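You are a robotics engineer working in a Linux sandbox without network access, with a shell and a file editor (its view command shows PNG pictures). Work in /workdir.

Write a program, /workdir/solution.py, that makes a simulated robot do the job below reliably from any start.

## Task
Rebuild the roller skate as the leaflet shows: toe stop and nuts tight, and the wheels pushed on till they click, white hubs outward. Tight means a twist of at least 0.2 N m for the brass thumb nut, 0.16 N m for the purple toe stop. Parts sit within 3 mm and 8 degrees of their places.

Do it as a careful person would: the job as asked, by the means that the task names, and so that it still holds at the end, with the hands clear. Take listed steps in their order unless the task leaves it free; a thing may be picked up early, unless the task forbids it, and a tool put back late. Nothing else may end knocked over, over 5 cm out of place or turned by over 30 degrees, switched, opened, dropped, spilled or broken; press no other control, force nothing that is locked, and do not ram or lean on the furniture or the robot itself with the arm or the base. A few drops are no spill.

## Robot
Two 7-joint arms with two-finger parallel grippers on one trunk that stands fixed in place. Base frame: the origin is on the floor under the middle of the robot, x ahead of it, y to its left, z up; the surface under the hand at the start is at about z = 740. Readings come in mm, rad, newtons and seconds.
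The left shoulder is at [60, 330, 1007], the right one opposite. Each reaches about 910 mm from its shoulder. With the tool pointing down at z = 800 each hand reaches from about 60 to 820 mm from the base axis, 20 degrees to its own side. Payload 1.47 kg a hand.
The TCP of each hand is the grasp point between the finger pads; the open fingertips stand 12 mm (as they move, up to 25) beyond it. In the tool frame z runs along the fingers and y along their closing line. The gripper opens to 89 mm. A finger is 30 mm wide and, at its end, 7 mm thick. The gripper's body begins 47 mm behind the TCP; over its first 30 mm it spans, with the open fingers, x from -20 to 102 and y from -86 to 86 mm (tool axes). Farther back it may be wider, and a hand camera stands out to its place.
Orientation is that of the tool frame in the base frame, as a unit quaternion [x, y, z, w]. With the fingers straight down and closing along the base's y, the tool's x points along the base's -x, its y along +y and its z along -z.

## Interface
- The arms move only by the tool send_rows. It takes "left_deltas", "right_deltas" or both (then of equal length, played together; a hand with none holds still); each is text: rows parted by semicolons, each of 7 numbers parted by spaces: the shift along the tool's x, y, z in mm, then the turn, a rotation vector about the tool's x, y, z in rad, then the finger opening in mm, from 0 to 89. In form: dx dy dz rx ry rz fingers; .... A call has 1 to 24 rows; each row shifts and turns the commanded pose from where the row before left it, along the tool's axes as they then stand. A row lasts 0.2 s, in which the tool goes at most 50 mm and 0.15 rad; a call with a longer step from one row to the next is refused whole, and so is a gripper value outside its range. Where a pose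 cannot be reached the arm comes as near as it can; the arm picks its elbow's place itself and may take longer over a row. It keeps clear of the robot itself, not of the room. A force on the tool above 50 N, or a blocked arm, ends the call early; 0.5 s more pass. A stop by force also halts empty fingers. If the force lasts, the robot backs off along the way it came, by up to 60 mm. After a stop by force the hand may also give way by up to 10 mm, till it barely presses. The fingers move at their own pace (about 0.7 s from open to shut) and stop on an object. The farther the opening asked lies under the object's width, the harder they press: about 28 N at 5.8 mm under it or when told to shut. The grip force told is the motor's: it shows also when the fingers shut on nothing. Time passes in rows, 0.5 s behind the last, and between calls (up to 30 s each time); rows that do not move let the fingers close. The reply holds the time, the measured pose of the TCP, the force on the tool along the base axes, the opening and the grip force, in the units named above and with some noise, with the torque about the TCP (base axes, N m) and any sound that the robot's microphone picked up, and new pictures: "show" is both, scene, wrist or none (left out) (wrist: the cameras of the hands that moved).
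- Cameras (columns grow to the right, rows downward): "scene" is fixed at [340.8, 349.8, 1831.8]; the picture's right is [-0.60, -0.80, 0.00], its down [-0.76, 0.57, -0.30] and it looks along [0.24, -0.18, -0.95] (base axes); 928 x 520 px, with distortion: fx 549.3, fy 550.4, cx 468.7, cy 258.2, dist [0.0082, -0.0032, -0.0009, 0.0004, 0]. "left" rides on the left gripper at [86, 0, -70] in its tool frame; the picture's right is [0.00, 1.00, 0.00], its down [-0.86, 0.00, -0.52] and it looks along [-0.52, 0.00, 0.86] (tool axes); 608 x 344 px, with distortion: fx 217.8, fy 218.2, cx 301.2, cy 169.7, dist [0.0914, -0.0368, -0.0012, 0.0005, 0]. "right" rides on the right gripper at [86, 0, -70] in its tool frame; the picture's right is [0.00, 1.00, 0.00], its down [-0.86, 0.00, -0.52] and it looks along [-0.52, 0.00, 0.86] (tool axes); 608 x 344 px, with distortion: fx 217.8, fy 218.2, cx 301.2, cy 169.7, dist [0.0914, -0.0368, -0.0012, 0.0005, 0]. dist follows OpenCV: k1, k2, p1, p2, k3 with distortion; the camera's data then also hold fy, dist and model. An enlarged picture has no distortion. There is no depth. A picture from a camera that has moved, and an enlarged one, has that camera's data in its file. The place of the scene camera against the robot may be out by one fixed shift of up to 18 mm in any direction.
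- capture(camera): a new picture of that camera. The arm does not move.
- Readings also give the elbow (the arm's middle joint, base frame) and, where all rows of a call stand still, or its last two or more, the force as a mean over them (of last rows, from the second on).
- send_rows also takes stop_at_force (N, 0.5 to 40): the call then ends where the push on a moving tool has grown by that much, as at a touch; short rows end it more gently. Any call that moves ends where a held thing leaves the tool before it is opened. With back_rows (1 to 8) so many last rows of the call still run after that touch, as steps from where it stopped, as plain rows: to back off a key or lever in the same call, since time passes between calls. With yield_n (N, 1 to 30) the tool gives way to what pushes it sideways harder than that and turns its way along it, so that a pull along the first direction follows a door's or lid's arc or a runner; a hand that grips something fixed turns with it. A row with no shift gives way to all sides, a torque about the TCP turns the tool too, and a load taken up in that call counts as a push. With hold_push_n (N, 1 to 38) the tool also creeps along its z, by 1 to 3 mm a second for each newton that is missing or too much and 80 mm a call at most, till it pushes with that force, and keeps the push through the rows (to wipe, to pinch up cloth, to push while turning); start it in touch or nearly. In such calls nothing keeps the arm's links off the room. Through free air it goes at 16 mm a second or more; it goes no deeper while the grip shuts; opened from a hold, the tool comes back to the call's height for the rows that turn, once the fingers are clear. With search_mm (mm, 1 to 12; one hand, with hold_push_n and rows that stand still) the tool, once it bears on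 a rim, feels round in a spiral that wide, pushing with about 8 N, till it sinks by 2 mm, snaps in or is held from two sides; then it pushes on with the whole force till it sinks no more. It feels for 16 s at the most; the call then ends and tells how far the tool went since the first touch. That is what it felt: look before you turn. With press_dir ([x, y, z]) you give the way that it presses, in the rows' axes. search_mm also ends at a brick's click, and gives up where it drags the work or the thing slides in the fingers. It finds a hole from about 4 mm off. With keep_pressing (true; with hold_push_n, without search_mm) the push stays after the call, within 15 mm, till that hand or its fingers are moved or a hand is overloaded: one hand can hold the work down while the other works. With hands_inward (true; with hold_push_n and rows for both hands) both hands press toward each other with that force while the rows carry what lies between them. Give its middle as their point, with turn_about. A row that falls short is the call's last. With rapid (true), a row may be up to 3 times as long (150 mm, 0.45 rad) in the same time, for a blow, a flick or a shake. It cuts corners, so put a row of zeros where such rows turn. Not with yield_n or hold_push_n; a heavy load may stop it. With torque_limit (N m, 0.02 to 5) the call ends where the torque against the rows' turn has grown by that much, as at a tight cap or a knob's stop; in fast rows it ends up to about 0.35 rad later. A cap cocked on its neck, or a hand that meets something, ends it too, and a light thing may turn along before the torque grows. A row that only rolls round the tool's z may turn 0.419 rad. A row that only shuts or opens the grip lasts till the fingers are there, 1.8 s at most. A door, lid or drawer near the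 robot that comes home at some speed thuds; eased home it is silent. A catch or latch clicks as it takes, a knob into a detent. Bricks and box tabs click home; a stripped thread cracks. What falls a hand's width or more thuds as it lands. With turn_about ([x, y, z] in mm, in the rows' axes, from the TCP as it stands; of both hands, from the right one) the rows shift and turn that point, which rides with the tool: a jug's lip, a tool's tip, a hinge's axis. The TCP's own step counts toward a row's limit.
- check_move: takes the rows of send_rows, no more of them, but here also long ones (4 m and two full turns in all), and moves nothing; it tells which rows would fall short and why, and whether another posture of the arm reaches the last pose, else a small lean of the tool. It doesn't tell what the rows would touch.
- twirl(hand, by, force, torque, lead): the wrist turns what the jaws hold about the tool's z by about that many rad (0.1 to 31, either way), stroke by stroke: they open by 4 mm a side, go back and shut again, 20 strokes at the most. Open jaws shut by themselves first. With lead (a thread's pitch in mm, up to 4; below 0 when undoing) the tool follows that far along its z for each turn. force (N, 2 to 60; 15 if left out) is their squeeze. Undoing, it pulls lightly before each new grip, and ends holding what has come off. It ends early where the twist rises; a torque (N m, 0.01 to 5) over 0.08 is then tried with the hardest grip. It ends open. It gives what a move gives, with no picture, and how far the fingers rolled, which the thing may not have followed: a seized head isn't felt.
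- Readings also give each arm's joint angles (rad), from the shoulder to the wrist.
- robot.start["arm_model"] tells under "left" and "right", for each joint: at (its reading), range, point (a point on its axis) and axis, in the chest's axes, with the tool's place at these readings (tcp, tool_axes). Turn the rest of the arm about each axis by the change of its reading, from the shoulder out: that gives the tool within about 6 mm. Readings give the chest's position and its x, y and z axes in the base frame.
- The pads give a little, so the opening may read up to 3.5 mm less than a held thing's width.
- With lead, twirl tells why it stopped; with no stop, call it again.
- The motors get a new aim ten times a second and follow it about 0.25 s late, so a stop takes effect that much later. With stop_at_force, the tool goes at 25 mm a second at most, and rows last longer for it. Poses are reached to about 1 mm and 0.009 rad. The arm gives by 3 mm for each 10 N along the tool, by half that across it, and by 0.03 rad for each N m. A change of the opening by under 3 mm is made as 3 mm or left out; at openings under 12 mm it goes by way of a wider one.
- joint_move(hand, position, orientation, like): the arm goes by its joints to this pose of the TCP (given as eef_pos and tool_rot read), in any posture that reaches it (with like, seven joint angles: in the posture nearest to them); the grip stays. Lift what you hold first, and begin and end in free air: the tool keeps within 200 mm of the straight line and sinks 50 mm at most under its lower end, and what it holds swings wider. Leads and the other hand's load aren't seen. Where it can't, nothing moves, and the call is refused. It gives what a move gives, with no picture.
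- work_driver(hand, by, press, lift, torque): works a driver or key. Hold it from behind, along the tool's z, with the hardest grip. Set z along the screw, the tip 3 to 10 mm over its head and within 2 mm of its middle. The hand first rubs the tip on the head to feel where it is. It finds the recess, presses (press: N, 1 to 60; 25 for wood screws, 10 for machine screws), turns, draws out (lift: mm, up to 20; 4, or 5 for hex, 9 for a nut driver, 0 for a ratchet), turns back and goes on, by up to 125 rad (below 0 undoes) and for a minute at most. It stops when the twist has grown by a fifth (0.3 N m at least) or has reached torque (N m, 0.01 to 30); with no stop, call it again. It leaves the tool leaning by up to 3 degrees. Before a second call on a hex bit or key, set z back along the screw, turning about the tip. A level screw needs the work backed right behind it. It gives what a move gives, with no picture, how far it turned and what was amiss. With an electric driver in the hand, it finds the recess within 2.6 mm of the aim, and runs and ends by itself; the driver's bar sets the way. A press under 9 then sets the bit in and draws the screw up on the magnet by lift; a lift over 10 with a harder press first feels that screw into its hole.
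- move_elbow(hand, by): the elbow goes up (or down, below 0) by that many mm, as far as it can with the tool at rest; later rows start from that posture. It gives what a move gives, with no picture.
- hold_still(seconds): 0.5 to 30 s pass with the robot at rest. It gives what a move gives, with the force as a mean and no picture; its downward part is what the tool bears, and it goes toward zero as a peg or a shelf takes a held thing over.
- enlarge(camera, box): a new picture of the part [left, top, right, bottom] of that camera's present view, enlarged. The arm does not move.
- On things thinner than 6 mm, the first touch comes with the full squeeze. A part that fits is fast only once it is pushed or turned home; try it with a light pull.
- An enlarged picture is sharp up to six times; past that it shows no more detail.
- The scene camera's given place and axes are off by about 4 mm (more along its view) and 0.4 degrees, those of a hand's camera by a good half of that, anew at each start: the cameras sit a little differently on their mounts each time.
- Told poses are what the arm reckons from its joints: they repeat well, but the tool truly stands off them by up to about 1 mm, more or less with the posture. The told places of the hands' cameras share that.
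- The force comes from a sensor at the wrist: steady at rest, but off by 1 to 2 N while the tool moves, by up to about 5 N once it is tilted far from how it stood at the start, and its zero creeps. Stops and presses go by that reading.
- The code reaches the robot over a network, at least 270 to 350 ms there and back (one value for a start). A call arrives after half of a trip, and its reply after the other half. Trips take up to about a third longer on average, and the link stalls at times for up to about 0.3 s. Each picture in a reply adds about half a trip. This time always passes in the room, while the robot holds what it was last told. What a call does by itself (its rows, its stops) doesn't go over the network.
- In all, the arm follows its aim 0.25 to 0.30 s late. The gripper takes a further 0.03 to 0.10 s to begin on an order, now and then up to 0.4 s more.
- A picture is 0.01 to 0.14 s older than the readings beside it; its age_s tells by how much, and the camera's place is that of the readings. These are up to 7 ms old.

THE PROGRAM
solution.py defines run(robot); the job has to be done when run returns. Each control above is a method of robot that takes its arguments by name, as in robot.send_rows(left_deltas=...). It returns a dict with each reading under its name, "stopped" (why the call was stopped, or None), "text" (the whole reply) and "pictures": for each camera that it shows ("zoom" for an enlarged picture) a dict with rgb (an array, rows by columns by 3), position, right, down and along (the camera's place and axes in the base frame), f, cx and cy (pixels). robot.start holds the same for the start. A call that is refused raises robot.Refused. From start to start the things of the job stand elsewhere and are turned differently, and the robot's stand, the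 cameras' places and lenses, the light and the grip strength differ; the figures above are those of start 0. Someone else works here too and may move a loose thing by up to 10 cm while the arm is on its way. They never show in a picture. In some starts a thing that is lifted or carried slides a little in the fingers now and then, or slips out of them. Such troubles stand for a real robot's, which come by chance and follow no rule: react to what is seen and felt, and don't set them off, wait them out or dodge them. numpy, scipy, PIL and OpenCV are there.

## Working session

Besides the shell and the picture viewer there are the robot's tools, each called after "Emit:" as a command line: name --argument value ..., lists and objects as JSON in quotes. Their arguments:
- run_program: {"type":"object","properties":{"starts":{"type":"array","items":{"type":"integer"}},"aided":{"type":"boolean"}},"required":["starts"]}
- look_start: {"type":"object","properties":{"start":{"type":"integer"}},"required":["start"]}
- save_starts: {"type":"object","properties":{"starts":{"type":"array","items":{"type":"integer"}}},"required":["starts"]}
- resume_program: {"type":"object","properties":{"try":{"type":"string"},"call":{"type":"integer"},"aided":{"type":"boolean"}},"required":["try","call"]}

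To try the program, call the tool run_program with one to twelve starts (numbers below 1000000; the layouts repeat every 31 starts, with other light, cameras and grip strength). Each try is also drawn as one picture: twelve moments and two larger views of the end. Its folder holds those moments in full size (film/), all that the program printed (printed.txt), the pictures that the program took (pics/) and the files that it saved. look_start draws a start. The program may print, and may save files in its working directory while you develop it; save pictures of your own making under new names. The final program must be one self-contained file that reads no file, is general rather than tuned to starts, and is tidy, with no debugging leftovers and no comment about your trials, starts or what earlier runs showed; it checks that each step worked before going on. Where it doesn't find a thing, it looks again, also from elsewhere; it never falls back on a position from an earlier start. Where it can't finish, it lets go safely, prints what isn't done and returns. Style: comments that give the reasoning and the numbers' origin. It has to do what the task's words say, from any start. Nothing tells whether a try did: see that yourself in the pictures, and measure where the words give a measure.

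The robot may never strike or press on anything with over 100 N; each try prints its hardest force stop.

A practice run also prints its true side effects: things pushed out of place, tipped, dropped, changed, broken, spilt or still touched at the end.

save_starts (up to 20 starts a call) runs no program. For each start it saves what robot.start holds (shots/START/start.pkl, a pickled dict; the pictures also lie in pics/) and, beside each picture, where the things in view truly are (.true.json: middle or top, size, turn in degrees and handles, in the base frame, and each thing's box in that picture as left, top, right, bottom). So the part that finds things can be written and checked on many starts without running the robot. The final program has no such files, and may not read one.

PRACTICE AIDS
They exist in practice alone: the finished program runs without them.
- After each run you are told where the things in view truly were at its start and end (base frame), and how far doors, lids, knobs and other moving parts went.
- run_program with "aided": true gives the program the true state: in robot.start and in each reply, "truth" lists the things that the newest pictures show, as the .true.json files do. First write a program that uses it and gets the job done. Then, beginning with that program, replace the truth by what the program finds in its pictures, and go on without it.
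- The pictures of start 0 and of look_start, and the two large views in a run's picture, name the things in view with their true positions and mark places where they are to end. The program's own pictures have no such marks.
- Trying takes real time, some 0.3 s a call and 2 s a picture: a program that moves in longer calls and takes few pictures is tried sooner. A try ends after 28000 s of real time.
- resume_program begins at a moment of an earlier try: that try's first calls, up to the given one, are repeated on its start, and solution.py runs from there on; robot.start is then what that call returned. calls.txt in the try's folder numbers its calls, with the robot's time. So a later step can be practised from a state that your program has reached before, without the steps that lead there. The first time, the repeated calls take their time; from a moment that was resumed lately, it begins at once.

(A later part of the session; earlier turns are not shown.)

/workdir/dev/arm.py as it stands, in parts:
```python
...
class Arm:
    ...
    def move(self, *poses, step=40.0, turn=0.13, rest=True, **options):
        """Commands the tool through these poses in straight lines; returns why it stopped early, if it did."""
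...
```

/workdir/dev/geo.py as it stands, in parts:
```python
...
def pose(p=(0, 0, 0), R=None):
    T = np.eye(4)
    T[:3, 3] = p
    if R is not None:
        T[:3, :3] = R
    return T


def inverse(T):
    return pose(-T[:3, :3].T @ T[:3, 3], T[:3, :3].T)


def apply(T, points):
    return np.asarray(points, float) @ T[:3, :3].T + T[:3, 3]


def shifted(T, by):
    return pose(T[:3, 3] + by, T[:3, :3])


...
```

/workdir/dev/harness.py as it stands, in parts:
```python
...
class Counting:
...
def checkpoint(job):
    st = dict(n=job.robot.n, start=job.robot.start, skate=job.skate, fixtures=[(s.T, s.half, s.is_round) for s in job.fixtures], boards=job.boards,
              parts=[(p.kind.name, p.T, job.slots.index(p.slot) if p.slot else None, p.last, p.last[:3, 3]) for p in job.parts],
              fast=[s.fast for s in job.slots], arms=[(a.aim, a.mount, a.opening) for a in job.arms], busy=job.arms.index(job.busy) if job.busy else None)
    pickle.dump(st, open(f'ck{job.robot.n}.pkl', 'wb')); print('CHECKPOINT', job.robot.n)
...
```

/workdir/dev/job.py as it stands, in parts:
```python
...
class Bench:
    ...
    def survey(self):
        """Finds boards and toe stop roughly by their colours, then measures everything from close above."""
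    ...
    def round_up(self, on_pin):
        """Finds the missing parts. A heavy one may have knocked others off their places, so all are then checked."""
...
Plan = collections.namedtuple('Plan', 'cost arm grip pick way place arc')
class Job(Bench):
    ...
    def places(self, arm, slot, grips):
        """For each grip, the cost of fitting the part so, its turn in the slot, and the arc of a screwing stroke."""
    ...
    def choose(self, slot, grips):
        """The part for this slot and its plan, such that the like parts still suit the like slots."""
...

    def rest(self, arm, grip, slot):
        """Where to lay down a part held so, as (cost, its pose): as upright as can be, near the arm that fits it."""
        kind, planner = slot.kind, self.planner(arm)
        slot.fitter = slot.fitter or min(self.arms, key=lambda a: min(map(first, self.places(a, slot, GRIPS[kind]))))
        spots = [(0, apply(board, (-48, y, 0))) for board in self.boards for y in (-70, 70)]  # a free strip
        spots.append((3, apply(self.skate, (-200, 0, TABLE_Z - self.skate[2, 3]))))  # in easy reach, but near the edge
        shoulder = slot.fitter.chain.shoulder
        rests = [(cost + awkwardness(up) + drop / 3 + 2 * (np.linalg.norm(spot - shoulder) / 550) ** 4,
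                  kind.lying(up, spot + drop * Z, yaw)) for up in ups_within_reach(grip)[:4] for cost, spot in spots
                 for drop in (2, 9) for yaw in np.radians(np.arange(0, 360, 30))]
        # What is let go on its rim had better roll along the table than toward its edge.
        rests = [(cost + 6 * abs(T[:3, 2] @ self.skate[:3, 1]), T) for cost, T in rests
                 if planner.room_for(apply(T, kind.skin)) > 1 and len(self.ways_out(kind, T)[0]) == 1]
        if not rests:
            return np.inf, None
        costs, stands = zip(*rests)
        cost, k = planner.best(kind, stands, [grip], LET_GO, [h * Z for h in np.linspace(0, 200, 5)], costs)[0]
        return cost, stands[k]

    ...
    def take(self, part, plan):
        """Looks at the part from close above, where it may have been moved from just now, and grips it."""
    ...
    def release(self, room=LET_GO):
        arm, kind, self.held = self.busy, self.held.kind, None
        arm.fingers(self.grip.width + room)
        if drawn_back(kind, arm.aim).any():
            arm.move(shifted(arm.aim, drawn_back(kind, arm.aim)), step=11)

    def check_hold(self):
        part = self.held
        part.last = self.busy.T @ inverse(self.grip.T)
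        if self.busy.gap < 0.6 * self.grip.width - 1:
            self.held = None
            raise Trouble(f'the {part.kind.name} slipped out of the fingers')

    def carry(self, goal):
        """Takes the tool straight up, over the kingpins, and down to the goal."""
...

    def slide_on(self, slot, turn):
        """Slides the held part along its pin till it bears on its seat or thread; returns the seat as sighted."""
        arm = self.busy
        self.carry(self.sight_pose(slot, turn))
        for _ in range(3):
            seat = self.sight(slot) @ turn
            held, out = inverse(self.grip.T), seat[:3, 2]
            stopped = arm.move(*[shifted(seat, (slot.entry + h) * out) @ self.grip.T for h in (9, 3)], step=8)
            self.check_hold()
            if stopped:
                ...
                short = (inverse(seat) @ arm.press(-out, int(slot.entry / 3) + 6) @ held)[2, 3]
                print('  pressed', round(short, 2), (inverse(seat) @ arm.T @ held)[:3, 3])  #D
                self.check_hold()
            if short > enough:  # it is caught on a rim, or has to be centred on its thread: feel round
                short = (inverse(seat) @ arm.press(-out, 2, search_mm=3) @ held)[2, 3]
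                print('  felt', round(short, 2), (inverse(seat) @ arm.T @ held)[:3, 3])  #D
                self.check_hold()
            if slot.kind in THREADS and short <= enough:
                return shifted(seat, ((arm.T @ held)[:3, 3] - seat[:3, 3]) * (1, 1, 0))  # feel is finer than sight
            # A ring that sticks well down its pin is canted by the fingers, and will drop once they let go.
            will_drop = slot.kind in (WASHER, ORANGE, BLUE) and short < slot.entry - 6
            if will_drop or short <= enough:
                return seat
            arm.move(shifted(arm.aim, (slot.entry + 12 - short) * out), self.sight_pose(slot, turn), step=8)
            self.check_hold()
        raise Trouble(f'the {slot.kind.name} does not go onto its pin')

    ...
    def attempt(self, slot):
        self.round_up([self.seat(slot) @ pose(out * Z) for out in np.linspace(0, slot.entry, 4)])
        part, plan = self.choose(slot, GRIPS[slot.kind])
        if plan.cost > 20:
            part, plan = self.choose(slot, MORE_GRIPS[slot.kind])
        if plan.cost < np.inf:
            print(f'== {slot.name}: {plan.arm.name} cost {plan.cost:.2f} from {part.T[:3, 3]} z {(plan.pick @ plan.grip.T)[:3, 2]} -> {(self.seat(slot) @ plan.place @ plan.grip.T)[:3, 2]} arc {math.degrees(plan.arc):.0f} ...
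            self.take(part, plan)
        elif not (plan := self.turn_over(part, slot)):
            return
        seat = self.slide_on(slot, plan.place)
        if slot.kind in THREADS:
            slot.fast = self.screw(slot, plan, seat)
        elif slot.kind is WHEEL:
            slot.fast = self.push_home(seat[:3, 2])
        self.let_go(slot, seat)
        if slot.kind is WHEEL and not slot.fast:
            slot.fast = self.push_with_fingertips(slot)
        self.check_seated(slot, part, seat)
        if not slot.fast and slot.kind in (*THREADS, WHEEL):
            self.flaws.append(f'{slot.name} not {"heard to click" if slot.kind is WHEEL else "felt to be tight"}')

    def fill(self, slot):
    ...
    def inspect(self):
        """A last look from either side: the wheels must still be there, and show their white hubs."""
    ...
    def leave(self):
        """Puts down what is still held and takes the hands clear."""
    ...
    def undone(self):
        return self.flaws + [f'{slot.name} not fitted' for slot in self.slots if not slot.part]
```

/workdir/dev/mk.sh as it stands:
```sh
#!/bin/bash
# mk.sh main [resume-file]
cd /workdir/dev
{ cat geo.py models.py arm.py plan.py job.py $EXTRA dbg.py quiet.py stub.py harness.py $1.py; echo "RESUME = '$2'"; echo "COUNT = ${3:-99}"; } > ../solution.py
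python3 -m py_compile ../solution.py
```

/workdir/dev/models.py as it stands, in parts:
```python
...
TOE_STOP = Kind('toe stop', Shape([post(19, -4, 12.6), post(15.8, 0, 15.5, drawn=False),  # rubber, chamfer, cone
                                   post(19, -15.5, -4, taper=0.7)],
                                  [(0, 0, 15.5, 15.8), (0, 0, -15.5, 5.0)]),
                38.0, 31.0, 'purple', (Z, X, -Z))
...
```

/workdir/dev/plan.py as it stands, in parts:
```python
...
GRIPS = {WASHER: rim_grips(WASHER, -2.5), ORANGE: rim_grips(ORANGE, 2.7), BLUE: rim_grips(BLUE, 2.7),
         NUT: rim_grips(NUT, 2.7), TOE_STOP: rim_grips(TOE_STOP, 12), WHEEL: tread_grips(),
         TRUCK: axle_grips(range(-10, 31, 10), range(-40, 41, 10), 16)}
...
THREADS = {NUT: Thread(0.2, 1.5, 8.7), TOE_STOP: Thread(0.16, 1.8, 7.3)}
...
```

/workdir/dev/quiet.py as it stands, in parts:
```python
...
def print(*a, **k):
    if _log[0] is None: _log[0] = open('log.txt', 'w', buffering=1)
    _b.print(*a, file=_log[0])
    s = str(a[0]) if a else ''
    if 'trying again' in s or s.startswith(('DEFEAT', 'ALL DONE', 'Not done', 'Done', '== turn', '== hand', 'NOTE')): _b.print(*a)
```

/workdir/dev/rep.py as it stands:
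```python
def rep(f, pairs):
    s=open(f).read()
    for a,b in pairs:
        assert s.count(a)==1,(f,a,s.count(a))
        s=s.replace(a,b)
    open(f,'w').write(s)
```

```bash
cd /workdir/runs; sed -n 1,130p 061_start111/log.txt | cut -c1-210
```

```text
1241.4 l restore p[ 436.   516.6 1110.3] F[ 0.6 -1.   0.3] M[0.12 0.09 0.07] g36.7 q-0.4 -0.6 -0.0 2.3 -0.0 0.9 0.0
1242.7 r restore p[674.1 103.7 992.8] F[0.6 0.4 1. ] M[-0.13  0.09  0.07] g38.1 q0.2 0.7 0.4 1.2 0.4 0.8 -1.1
1244.6 r move<rise<use p[ 652.4   88.2 1045.8] F[0.7 0.7 0.5] M[-0.12  0.1   0.08] g38.1 q0.2 0.6 0.4 1.3 0.4 0.9 -1.1
1247.2 r swing<park<use p[ 470.8 -412.8 1110.1] F[ 0.5 -0.1 -0.4] M[0.02 0.05 0.01] g38.1 q-0.2 -0.6 -0.0 2.3 -0.0 0.9 0.0
1249.2 l swing<overlook<sightings p[ 673.2  123.7 1045.4] F[-0.1 -0.1 -0.3] M[-0.02 -0.04 -0.03] g36.7 q0.3 0.2 0.0 1.7 -0.0 0.8 0.0
1250.7 l fingers<overlook<sightings p[ 673.   126.1 1045.8] F[ 0.  -0.3  0.2] M[ 0.04  0.   -0.01] g88.9 q0.3 0.2 0.0 1.7 -0.0 0.8 0.0
  wide brass thumb nut [718.44 108.3  902.93] [[676.0, 108.0, 955.0], [638.0, 108.0, 906.0], [718.0, 108.0, 906.0], [798.0, 108.0, 906.0]]
  stray 0.61 [677.1  108.32 963.31] [-0.06  0.02  1.  ]
1256.1 l move<measure<sightings p[ 490.3  178.7 1046. ] F[ 0.6 -0.2  0.5] M[ 0.03  0.09 -0.02] g88.9 q0.3 -0.4 0.0 2.4 0.0 0.7 0.0
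  two looks 0.55 [676.62 108.22 962.1 ] [-0.  0.  1.] leaning 0.61 [677.03 108.17 963.13] [-0.06 -0.01  1.  ]
  air 216.9
  room -2.2 True
== front brass thumb nut: left cost 4.38 from [677.03 108.17 963.13] z [ 0.48  0.23 -0.84] -> [ 0.25  0.43 -0.87] arc 140
1261.8 l swing<take<attempt p[ 674.5  108.3 1046. ] F[ 0.4 -0.6  0.4] M[0.05 0.06 0.03] g88.9 q0.6 0.3 -0.2 1.5 -0.5 1.0 1.2
1263.3 l move<take<attempt p[ 674.3  108.2 1009.3] F[ 0.7 -0.1 -0.1] M[0.   0.07 0.  ] g45.5 q0.6 0.4 -0.2 1.6 -0.5 0.9 1.3
  pick brass thumb nut 0.59 (array([677.52, 108.68, 962.83]), array([ 0.49,  0.52, -0.31]), array([0., 0., 0.]))
1266.3 l move<take<attempt p[675.  109.1 988.9] F[ 0.1 -0.6 -0.3] M[ 0.07 -0.01  0.02] g45.5 q0.6 0.4 -0.2 1.6 -0.5 0.8 1.3
1267.8 l fingers<take<attempt p[674.5 110.5 989.3] F[-1.3  1.9  0.4] M[0.09 0.05 0.01] g26.4 q0.6 0.4 -0.2 1.6 -0.5 0.8 1.3
1270.1 l move<carry<slide_on p[ 671.8  103.  1010.1] F[ 0.3 -0.6  0.1] M[0.05 0.03 0.02] g0.0 q0.7 0.4 -0.2 1.5 -0.5 1.1 1.4 stopped in row 6 (left hand): the held thing left the tool; the commanded pose is now
front brass thumb nut: the brass thumb nut slipped out of the fingers; trying again
1271.6 l move<rise<use p[ 651.1  110.5 1045.7] F[ 0.2 -0.2 -0.5] M[ 0.03 -0.01  0.  ] g0.0 q0.7 0.3 -0.2 1.5 -0.5 1.1 1.4
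1274.2 l swing<overlook<sightings p[ 673.5  126.7 1046.3] F[ 0.6  0.2 -0.2] M[-0.04  0.05 -0.06] g0.0 q0.3 0.2 0.0 1.7 -0.0 0.8 -0.0
1275.9 l fingers<overlook<sightings p[ 673.4  126.5 1045.9] F[ 0.2 -0.6  0.3] M[0.07 0.03 0.  ] g88.9 q0.3 0.2 0.0 1.7 -0.0 0.8 0.0
  wide brass thumb nut [718.44 108.3  902.93] [[676.0, 108.0, 955.0], [638.0, 108.0, 906.0], [718.0, 108.0, 906.0], [798.0, 108.0, 906.0]]
  stray 0.62 [677.2  108.28 963.57] [-0.06 -0.01  1.  ]
1281.7 l move<measure<sightings p[ 489.1  178.8 1046. ] F[ 0.4 -0.7  0.3] M[0.1  0.05 0.01] g88.9 q0.3 -0.4 0.0 2.4 0.0 0.7 0.0
  two looks 0.57 [676.62 108.19 962.1 ] [-0.  0.  1.] leaning 0.62 [677.16 108.26 963.47] [-0.06 -0.    1.  ]
  air 216.5
  room -2.5 True
== front brass thumb nut: left cost 4.38 from [676.62 108.19 962.1 ] z [ 0.33 -0.12 -0.94] -> [ 0.17  0.3  -0.94] arc 160
1287.2 l swing<take<attempt p[ 679.2  107.1 1045.5] F[ 0.4 -0.5  0. ] M[ 0.04  0.04 -0.01] g88.9 q0.3 0.4 0.0 1.5 -0.0 1.0 0.0
1288.7 l move<take<attempt p[ 678.3  107.2 1006.1] F[0.5 0.  0. ] M[-0.01  0.05 -0.04] g45.5 q0.3 0.4 0.0 1.6 -0.0 0.9 0.0
  pick brass thumb nut 0.55 (array([676.01, 108.74, 961.59]), array([-0.61,  0.55, -0.51]), array([ 0., -0.,  0.]))
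1291.5 l move<take<attempt p[677.8 108.3 987.8] F[0.3 0.  0.1] M[ 0.    0.04 -0.03] g45.5 q0.3 0.4 0.0 1.6 -0.0 0.8 0.0
1292.9 l fingers<take<attempt p[678.1 109.3 987.9] F[1.  1.5 0.3] M[ 0.05  0.04 -0.02] g26.8 q0.3 0.4 0.0 1.6 -0.0 0.8 0.0
1294.7 l move<carry<slide_on p[ 677.   104.7 1014.2] F[-0.4 -0.4  0.4] M[ 0.04 -0.06  0.  ] g0.0 q0.4 0.4 -0.0 1.5 -0.1 1.0 0.3 stopped in row 6 (left hand): the held thing left the tool; the commanded pose is 
front brass thumb nut: the brass thumb nut slipped out of the fingers; trying again
1296.9 l move<rise<use p[ 659.1  110.5 1044.2] F[ 0.5 -0.2  0.4] M[ 0.02  0.08 -0.02] g0.0 q0.4 0.3 -0.0 1.5 -0.1 1.0 0.3
1298.4 l swing<overlook<sightings p[ 673.   125.8 1046.1] F[ 0.1 -0.1  0.5] M[ 0.02  0.02 -0.02] g0.0 q0.3 0.2 0.0 1.7 -0.0 0.8 -0.0
1300.9 l fingers<overlook<sightings p[ 673.2  126.2 1046.2] F[ 0.4 -0.5 -0.1] M[ 0.05  0.03 -0.01] g88.9 q0.3 0.2 0.0 1.7 -0.0 0.8 -0.0
  wide brass thumb nut [718.44 108.3  902.93] [[676.0, 108.0, 955.0], [638.0, 108.0, 906.0], [718.0, 108.0, 906.0], [798.0, 108.0, 906.0]]
  stray 0.61 [677.04 108.34 963.76] [-0.06 -0.    1.  ]
1306.6 l move<measure<sightings p[ 490.3  179.6 1045.5] F[ 0.6 -0.1 -0.2] M[ 0.    0.05 -0.04] g88.9 q0.3 -0.4 0.0 2.4 0.0 0.7 -0.0
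  two looks 0.56 [676.5  108.28 962.37] [-0.  0.  1.] leaning 0.61 [677.02 108.33 963.75] [-0.06 -0.    1.  ]
  air 216.8
  room -2.4 True
== front brass thumb nut: left cost 5.05 from [676.5  108.28 962.37] z [ 0.56  0.32 -0.76] -> [ 0.56  0.32 -0.77] arc 130
1312.7 l swing<take<attempt p[ 672.4  105.5 1045.8] F[ 0.3 -0.3 -0.3] M[ 0.04 -0.01  0.01] g88.9 q0.7 0.3 -0.2 1.6 -0.7 0.9 1.4
1314.2 l move<take<attempt p[ 671.9  105.8 1006.4] F[ 0.7 -0.7  0. ] M[0.07 0.06 0.06] g45.5 q0.7 0.4 -0.2 1.7 -0.7 0.9 1.4
  pick brass thumb nut 0.53 (array([677.6 , 109.03, 964.95]), array([1.1 , 0.76, 2.58]), array([-0., -0., -0.]))
1316.9 l move<take<attempt p[672.7 107.  987.7] F[ 0.8 -0.9  0.2] M[0.08 0.1  0.09] g45.5 q0.7 0.4 -0.2 1.7 -0.7 0.8 1.5
1318.4 l fingers<take<attempt p[672.3 108.1 987.9] F[-0.9  1.4  0. ] M[0.13 0.1  0.07] g25.5 q0.7 0.4 -0.2 1.7 -0.7 0.8 1.5
1320.5 l move<carry<slide_on p[ 663.2  100.8 1010.8] F[ 0.7 -0.4 -0.1] M[0.04 0.06 0.04] g0.0 q0.7 0.3 -0.2 1.7 -0.7 0.9 1.4 stopped in row 6 (left hand): the held thing left the tool; the commanded pose is now
front brass thumb nut: the brass thumb nut slipped out of the fingers; trying again
1322.0 l move<rise<use p[ 643.3  108.8 1045.8] F[ 0.3 -1.  -0.2] M[0.13 0.01 0.07] g0.0 q0.7 0.2 -0.2 1.7 -0.7 0.9 1.4
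1324.7 l swing<overlook<sightings p[ 673.3  126.  1045.6] F[ 0.5 -0.5 -0.3] M[ 0.06  0.03 -0.01] g0.0 q0.3 0.2 -0.0 1.7 0.0 0.8 -0.0
1326.4 l fingers<overlook<sightings p[ 673.2  126.1 1045.6] F[ 0.7 -0.3 -0.1] M[ 0.03  0.07 -0.03] g88.9 q0.3 0.2 -0.0 1.7 0.0 0.8 -0.0
  wide brass thumb nut [718.44 108.3  902.93] [[676.0, 108.0, 955.0], [638.0, 108.0, 906.0], [718.0, 108.0, 906.0], [798.0, 108.0, 906.0]]
  stray 0.61 [677.31 108.34 963.89] [-0.07 -0.    1.  ]
1332.2 l move<measure<sightings p[ 489.6  178.5 1046. ] F[ 0.6 -0.6 -0.1] M[ 0.07  0.05 -0.01] g88.9 q0.3 -0.4 0.0 2.4 -0.0 0.7 0.0
  two looks 0.55 [676.85 108.32 962.82] [-0.01  0.    1.  ] leaning 0.61 [677.33 108.35 963.96] [-0.07 -0.01  1.  ]
  air 217.6
  room -2.2 True
== front brass thumb nut: right cost 6.17 from [677.33 108.35 963.96] z [ 0.68  0.12 -0.72] -> [ 0.11  0.63 -0.77] arc 90
1338.6 l swing<park<use p[ 436.   516.3 1109.9] F[ 0.4 -0.4 -0.2] M[0.06 0.02 0.02] g88.9 q-0.5 -0.6 -0.0 2.3 -0.0 0.9 0.0
1341.8 r swing<take<attempt p[ 671.2  106.3 1046.4] F[ 0.1  0.3 -0.3] M[-0.01 -0.02 -0.02] g38.1 q0.9 0.5 -0.3 1.4 -0.4 0.6 0.8
1344.1 r move<take<attempt p[ 670.7  107.7 1009.2] F[ 0.2  0.1 -0.3] M[ 0.02 -0.02  0.02] g46.0 q0.9 0.6 -0.3 1.5 -0.4 0.5 0.8
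  pick brass thumb nut 0.59 (array([675.88, 109.82, 964.76]), array([-1.44,  1.47,  0.81]), array([-0.,  0., -0.]))
1346.9 r move<take<attempt p[669.2 108.6 989.1] F[0.4 0.3 0. ] M[-0.02  0.05 -0.01] g46.0 q0.9 0.6 -0.3 1.5 -0.4 0.4 0.9
1348.4 r fingers<take<attempt p[668.9 108.9 989.9] F[ 0.3  0.7 -0.1] M[-0.03  0.01  0.  ] g26.8 q0.9 0.6 -0.3 1.5 -0.4 0.4 0.9
1350.3 r move<carry<slide_on p[ 669.8  103.6 1015.7] F[1. 0. 0.] M[0.03 0.07 0.03] g0.0 q0.8 0.6 -0.1 1.4 -0.3 0.6 0.5 stopped in row 6 (right hand): the held thing left the tool; the commanded pose is now the 
front brass thumb nut: the brass thumb nut slipped out of the fingers; trying again
1351.7 r move<rise<use p[ 655.1   92.9 1043. ] F[ 0.3  0.1 -1.1] M[ 0.01 -0.03  0.02] g0.0 q0.8 0.5 -0.1 1.4 -0.3 0.7 0.4
1354.0 r swing<park<use p[ 471.5 -413.6 1110.1] F[ 0.  -1.2 -0.8] M[ 0.13 -0.04  0.08] g0.0 q-0.2 -0.6 -0.0 2.3 0.0 0.9 -0.0
1356.2 l swing<overlook<sightings p[ 674.   123.9 1045.3] F[ 0.1 -0.6  0. ] M[ 0.07 -0.01  0.01] g88.9 q0.3 0.3 0.0 1.7 -0.0 0.8 0.0
  wide brass thumb nut [718.44 108.3  902.93] [[676.0, 108.0, 955.0], [638.0, 108.0, 906.0], [718.0, 108.0, 906.0], [798.0, 108.0, 906.0]]
  stray 0.61 [677.16 108.31 963.64] [-0.06  0.02  1.  ]
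1362.1 l move<measure<sightings p[ 489.3  179.3 1045.3] F[ 0.5 -0.5 -0.4] M[ 0.05  0.02 -0.01] g88.9 q0.3 -0.4 0.0 2.4 0.0 0.7 0.0
  two looks 0.54 [676.77 108.24 962.85] [-0.  0.  1.] leaning 0.6 [677.11 108.28 963.48] [-0.06 -0.    1.  ]
  air 217.2
  room -2.1 True
== front brass thumb nut: left cost 6.28 from [677.11 108.28 963.48] z [ 0.21 -0.08 -0.97] -> [ 0.09  0.15 -0.98] arc 160
1368.3 l swing<take<attempt p[ 680.9  104.7 1045.4] F[0.4 0.3 0.1] M[-0.05  0.05 -0.05] g88.9 q0.3 0.5 0.0 1.2 -0.0 1.2 -0.2
1369.8 l move<take<attempt p[ 680.7  105.8 1007.6] F[ 0.1 -0.3 -0.2] M[ 0.03 -0.02 -0.02] g46.0 q0.3 0.5 0.0 1.4 -0.0 1.1 -0.2
  pick brass thumb nut 0.52 (array([677.14, 108.19, 963.93]), array([ 0.03, -0.09,  0.45]), array([-0.,  0., -0.]))
1372.5 l move<take<attempt p[679.9 105.3 988. ] F[ 0.1 -0.6  0.1] M[ 0.08  0.   -0.01] g46.0 q0.3 0.5 0.0 1.4 -0.0 1.0 -0.2
1373.9 l fingers<take<attempt p[680.6 106.3 988.2] F[ 1.1  1.5 -0.1] M[ 0.08 -0.08 -0.01] g26.4 q0.3 0.5 0.0 1.4 -0.0 1.0 -0.2
1378.8 l move<carry<slide_on p[ 671.1  100.6 1003.1] F[ 0.1 -0.4 -0.6] M[ 0.06 -0.01 -0.02] g25.5 q0.6 0.7 -0.2 1.0 -0.0 1.4 1.4
  held 0.45 [ 1.99  0.86 -0.91] [ 0.03 -0.24  0.  ] slid 0.74 [-0.14  0.93 -3.7 ] [-1.04  0.56  0.11]
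  host 0.48 [ 0.99  1.55 -1.67] pin 0.53 [-0.05 -0.05 -0.  ]
1382.5 l move<slide_on<attempt p[680.  114.1 996. ] F[ 0.5 -0.2 -0.6] M[ 0.02  0.05 -0.02] g25.5 q0.5 0.7 -0.2 1.0 -0.0 1.5 1.4
1400.2 l press<slide_on<attempt p[678.8 114.6 991.3] F[9.6 4.2 2.3] M[ 0.09 -0.3   0.02] g25.5 q0.5 0.7 -0.2 1.0 -0.0 1.4 1.4 the left tool went since the first touch: [-0.3, -0.1, -1.5]
1401.3 l move<ease<press p[679.1 114.5 991.2] F[0.5 4.1 2.5] M[ 0.03 -0.17 -0.01] g25.5 q0.5 0.7 -0.2 1.0 -0.0 1.4 1.4
1402.4 l move<ease<press p[679.1 114.6 991.2] F[4.5 1.2 0.9] M[ 0.05 -0.17  0.01] g25.5 q0.5 0.7 -0.2 1.0 -0.0 1.4 1.4
1403.6 l move<ease<press p[679.2 114.6 991.2] F[1.  2.5 0.6] M[-0.02  0.05 -0.06] g25.5 q0.5 0.7 -0.2 1.0 -0.0 1.4 1.4
1404.7 l move<ease<press p[679.2 114.6 991.2] F[-1.6  2.8  0.9] M[-0.02  0.04 -0.03] g25.5 q0.5 0.7 -0.2 1.0 -0.0 1.4 1.4
1405.8 l move<ease<press p[679.1 114.6 991.2] F[ 5.4 -0.7 -2.1] M[ 0.03 -0.03  0.01] g25.5 q0.5 0.7 -0.2 1.0 -0.0 1.4 1.4
  felt 9.25 [-0.22  1.57  9.19]
1407.0 l fingers<screw<attempt p[679.1 114.6 991.2] F[ 5.  -0.8 -1.8] M[ 0.06 -0.07  0.  ] g25.5 q0.5 0.7 -0.2 1.0 -0.0 1.4 1.4
1412.3 l move<turn<screw p[674.6 104.6 990.4] F[ 5.1 -2.5 -0.4] M[-0.1  -0.07 -0.04] g25.5 q0.1 0.6 0.3 1.1 -0.0 1.3 -1.4
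  stroke 8.7 False 160 [-0.58 -0.51  8.37] F [ 5.1 -2.5 -0.4] 25.5
1414.1 l fingers<screw<attempt p[674.6 104.6 990.4] F[0.4 0.  0.4] M[ 0.    0.04 -0.04] g36.7 q0.1 0.7 0.3 1.1 -0.0 1.3 -1.4
1417.6 l move<turn<screw p[678.  115.8 986.7] F[ 0.1  0.  -0.1] M[ 0.    0.01 -0.03] g36.7 q0.5 0.7 -0.2 1.1 -0.0 1.4 1.4
1418.9 l move<feel_top<screw p[678.6 116.  999.9] F[ 0.4 -0.3 -0.3] M[ 0.04  0.04 -0.02] g36.7 q0.5 0.7 -0.2 1.0 -0.0 1.4 1.4
1420.5 l fingers<feel_top<screw p[678.5 116.  999.8] F[ 0.2 -0.4 -0.1] M[ 0.05  0.01 -0.03] g0.0 q0.5 0.7 -0.2 1.0 -0.0 1.4 1.4
1423.0 l press<feel_top<screw p[678.6 116.3 994.9] F[-1.5  0.6  6.2] M[-0.01  0.1  -0.03] g0.0 q0.5 0.7 -0.2 1.0 -0.0 1.4 1.4
1424.2 l move<ease<press p[678.3 116.3 994.9] F[ 1.9 -0.9  4. ] M[ 0.   -0.07 -0.02] g0.0 q0.5 0.7 -0.2 1.1 -0.0 1.4 1.4
1425.4 l move<ease<press p[678.3 116.3 994.9] F[-0.5  0.   2.3] M[ 0.01 -0.04 -0.04] g0.0 q0.5 0.7 -0.2 1.0 -0.0 1.4 1.4
1426.6 l move<ease<press p[678.3 116.3 994.9] F[0.1 0.  1.2] M[-0.01 -0.05 -0.04] g0.0 q0.5 0.7 -0.2 1.0 -0.0 1.4 1.4
1427.7 l move<feel_top<screw p[678.2 116.4 999.1] F[ 0.6  0.2 -0.4] M[-0.02  0.07 -0.03] g0.0 q0.5 0.7 -0.2 1.0 -0.0 1.4 1.4
1429.2 l fingers<feel_top<screw p[678.1 116.4 998.9] F[0.5 0.  0. ] M[-0.01  0.05 -0.03] g36.7 q0.5 0.7 -0.2 1.0 -0.0 1.4 1.4
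  top 1.11
1430.3 l move<turn<screw p[678.5 115.3 986.6] F[-0.4 -0.5 -0.3] M[ 0.07 -0.06 -0.04] g36.7 q0.5 0.7 -0.2 1.1 -0.0 1.4 1.4
1431.6 l fingers<screw<attempt p[678.9 115.3 987.3] F[ 2.4 -1.3  0.1] M[ 0.   -0.05 -0.03] g26.8 q0.5 0.7 -0.2 1.1 -0.0 1.4 1.4
1436.9 l move<turn<screw p[674.9 104.1 986.6] F[ 3.  -0.4  2.2] M[-0.03  0.1  -0.03] g26.8 q0.1 0.7 0.3 1.1 -0.0 1.4 -1.4
  stroke 8.03 False 160 [-0.46 -0.3   7.41] F [ 3.  -0.4  2.2] 26.8
1438.2 l fingers<screw<attempt p[674.4 104.9 985.6] F[-0.1 -0.2  0. ] M[ 0.03 -0.03 -0.03] g36.7 q0.1 0.7 0.3 1.1 -0.0 1.4 -1.4
1441.7 l move<turn<screw p[678.8 114.9 986.6] F[-0.1  0.4  0.2] M[-0.07 -0.02 -0.04] g36.7 q0.5 0.7 -0.2 1.1 -0.0 1.4 1.4
1443.0 l fingers<screw<attempt p[678.8 114.8 986.9] F[0.2 0.1 0.5] M[-0.04  0.01 -0.02] g26.0 q0.5 0.7 -0.2 1.1 -0.0 1.4 1.4
1448.4 l move<turn<screw p[674.8 104.5 986.2] F[ 3.1 -0.6  2.3] M[ 0.02  0.07 -0.03] g26.0 q0.1 0.7 0.4 1.1 -0.0 1.4 -1.4
  stroke 7.37 False 160 [-0.17 -0.08  7.  ] F [ 3.1 -0.6  2.3] 26.0
1449.7 l fingers<screw<attempt p[674.7 104.5 984.2] F[ 0.1 -0.3 -0.2] M[ 0.03 -0.01 -0.03] g36.7 q0.1 0.7 0.3 1.1 -0.0 1.4 -1.4
1453.2 l move<turn<screw p[678.4 115.3 985.7] F[-0.1  0.   0.3] M[-0.02 -0.02 -0.03] g37.2 q0.5 0.7 -0.2 1.1 -0.1 1.4 1.4
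1454.5 l fingers<screw<attempt p[678.9 115.  985.8] F[ 2.5 -1.   0.3] M[-0.03 -0.05 -0.04] g26.8 q0.5 0.7 -0.2 1.1 -0.1 1.4 1.4
1459.8 l move<turn<screw p[675.  104.4 985.2] F[ 3.  -0.5  2.6] M[-0.03  0.08 -0.03] g26.8 q0.1 0.7 0.4 1.1 -0.1 1.4 -1.4
  stroke 6.7 False 160 [-0.26 -0.25  5.99] F [ 3.  -0.5  2.6] 26.8
1461.2 l fingers<screw<attempt p[674.6 105.1 983.9] F[ 0.2  0.  -0.5] M[-0.03  0.02 -0.04] g36.7 q0.1 0.7 0.4 1.1 -0.1 1.4 -1.4
1464.7 l move<turn<screw p[678.5 115.2 985.5] F[ 0.5 -0.3 -0.2] M[ 0.04  0.06 -0.01] g36.7 q0.5 0.7 -0.2 1.1 -0.1 1.4 1.4
1466.0 l fingers<screw<attempt p[679.  114.8 985.5] F[ 2.2 -1.1  0. ] M[-0.02 -0.02 -0.02] g26.4 q0.5 0.7 -0.2 1.1 -0.1 1.4 1.4
1471.4 l move<turn<screw p[674.8 104.4 985.1] F[ 2.8 -1.1  2.5] M[ 0.05  0.01 -0.02] g26.4 q0.1 0.7 0.4 1.1 -0.1 1.4 -1.4
```

```bash
cd /workdir/dev; mkdir -p bak11; cp head.py geo.py models.py arm.py plan.py job.py run.py bak11/; cat rep.py; cat > /tmp/ed.py <<'EOF'
from rep import rep
rep('job.py', [
("""    def rest(self, arm, grip, slot):
""", """    def started(self, slot):
        \"\"\"A part that was lost on its pin and sits on the thread, if any, and the plan to screw it on from there.\"\"\"
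        seat, grips = self.seat(slot), GRIPS[slot.kind]
        for part in (p for p in self.parts if p.kind is slot.kind and p.kind in THREADS and not p.slot):
            at = part.T[:3, 3]
            if part.T[2, 2] > 0.97 and np.linalg.norm(at - apply(seat, THREADS[part.kind].length * Z)) < 5:
                part.T = None
                return part, min((Plan(cost + grip.cost, arm, grip, pose(at, (seat @ turn)[:3, :3]), [0 * Z], turn, arc)
                                  for arm in self.arms
                                  for grip, (cost, turn, arc) in zip(grips, self.places(arm, slot, grips))), key=first)
        return None

    def rest(self, arm, grip, slot):
"""),
("""    def slide_on(self, slot, turn):
""", """    def under_held(self, seat):
        \"\"\"An upright seat, shifted sideways to lie under the held part.\"\"\"
        return shifted(seat, ((self.busy.T @ inverse(self.grip.T))[:3, 3] - seat[:3, 3]) * (1, 1, 0))

    def slide_on(self, slot, turn):
"""),
("""                return shifted(seat, ((arm.T @ held)[:3, 3] - seat[:3, 3]) * (1, 1, 0))  # feel is finer than sight
""", """                return self.under_held(seat)  # feel is finer than sight
"""),
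("""        part, plan = self.choose(slot, GRIPS[slot.kind])
        if plan.cost > 20:
""", """        started = self.started(slot)  # the thread may hold it already, so it must not be pulled off
        part, plan = started or self.choose(slot, GRIPS[slot.kind])
        if plan.cost > 20 and not started:
"""),
("""        seat = self.slide_on(slot, plan.place)
""", """        seat = self.under_held(self.seat(slot) @ plan.place) if started else self.slide_on(slot, plan.place)
"""),
])
EOF
PYTHONPATH=. python3 /tmp/ed.py; awk 'length>120 && !/#D$/' job.py; ls /workdir/runs/059_start111/ck*; cat e22.py e23.py | head -80
```

```text
def rep(f, pairs):
    s=open(f).read()
    for a,b in pairs:
        assert s.count(a)==1,(f,a,s.count(a))
        s=s.replace(a,b)
    open(f,'w').write(s)
/workdir/runs/059_start111/ck1143.pkl
/workdir/runs/059_start111/ck1364.pkl
/workdir/runs/059_start111/ck1421.pkl
/workdir/runs/059_start111/ck1446.pkl
/workdir/runs/059_start111/ck1469.pkl
/workdir/runs/059_start111/ck1494.pkl
/workdir/runs/059_start111/ck26.pkl
/workdir/runs/059_start111/ck647.pkl
/workdir/runs/059_start111/ck664.pkl
/workdir/runs/059_start111/ck681.pkl
/workdir/runs/059_start111/ck697.pkl
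/workdir/runs/059_start111/ck711.pkl
/workdir/runs/059_start111/ck786.pkl
/workdir/runs/059_start111/ck857.pkl
/workdir/runs/059_start111/ck872.pkl
/workdir/runs/059_start111/ck888.pkl
/workdir/runs/059_start111/ck906.pkl
/workdir/runs/059_start111/ck922.pkl

def run(robot):
    job = restore(robot, '/workdir/runs/055_start99/ck196.pkl', live=False)
    for a in job.arms:
        a.read(robot.start); a.aim = a.T; a.opening = a.gap
    job.busy = job.arms[1]
    for p in job.parts:
        if p.kind is TRUCK and not p.slot: p.T, p.last = None, pose((621.66, -245.26, 1000))
    try:
        for slot in job.slots:
            if not slot.part:
                checkpoint(job)
                job.fill(slot)
        checkpoint(job)
        job.inspect()
    except (Defeat, robot.Refused) as why:
        print('DEFEAT', why)
    finally:
        job.leave()
    print(f'Not done: {"; ".join(job.undone())}.' if job.undone() else 'Done: the skate is rebuilt.')

_wso = white_side_out
_count = [0]
def white_side_out(view, T):
    import inspect
    if inspect.stack(0)[1].function == 'take' and not _count[0]:
        _count[0] = 1
        return T
    return _wso(view, T)

def run(robot):
    RESUME = find_checkpoint(robot)
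    job = restore(robot, RESUME) if RESUME else Job(Counting(robot, robot.start, 0))
    try:
        if not RESUME:
            job.survey()
        for slot in job.slots:
            if not slot.part:
                checkpoint(job)
                job.fill(slot)
        checkpoint(job)
        job.inspect()
    except (Defeat, robot.Refused) as why:
        print('DEFEAT', why)
    finally:
        job.leave()
    print(f'Not done: {"; ".join(job.undone())}.' if job.undone() else 'Done: the skate is rebuilt.')
```

```bash
cd /workdir/dev; cat > e25.py <<'EOF'
def inject(job, slot, how, rng):
    """Practice only: leaves a part on its pin, or lets it fall beside the pin."""
    job.failed = []
    try:
        job.round_up([])
        part, plan = job.choose(slot, GRIPS[slot.kind])
        if plan.cost > 20: return
        job.take(part, plan)
        if how == 'pin':
            job.slide_on(slot, plan.place)
            job.check_hold()
            job.release()
        else:
            a, r = rng.uniform(0, 6.28), rng.uniform(10, 24)
            off = r * np.array([math.cos(a), math.sin(a), 0])
            job.carry(shifted(job.seat(slot) @ plan.place, off + (slot.entry + 3) * Z) @ job.grip.T)
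            job.release(25)
            print('NOTE dropped', slot.name, off.round())
        job.busy.move(shifted(job.busy.aim, 30 * Z), step=11)
    except Trouble as t:
        print('NOTE inject trouble', t)

def run(robot):
    rng = np.random.default_rng(int(abs(robot.start['pictures']['scene']['position'][0]) * 100))
    job = Job(Counting(robot, robot.start, 0))
    try:
        job.survey()
        for slot in job.slots:
            checkpoint(job)
            if slot.kind is TOE_STOP and rng.random() < 0.5 or slot.name.startswith('rear brass'):
                inject(job, slot, 'pin', rng)
            if slot.name.startswith('front brass') or slot.name.startswith(('upper front', 'front blue')) and rng.random() < 0.4:
                inject(job, slot, 'drop', rng)
            checkpoint(job)
            job.fill(slot)
        checkpoint(job)
        job.inspect()
    except (Defeat, robot.Refused) as why:
        print('DEFEAT', why)
    finally:
        job.leave()
    print(f'Not done: {"; ".join(job.undone())}.' if job.undone() else 'Done: the skate is rebuilt.')
EOF
./mk.sh e25 ""
```

```text
(no output)
```

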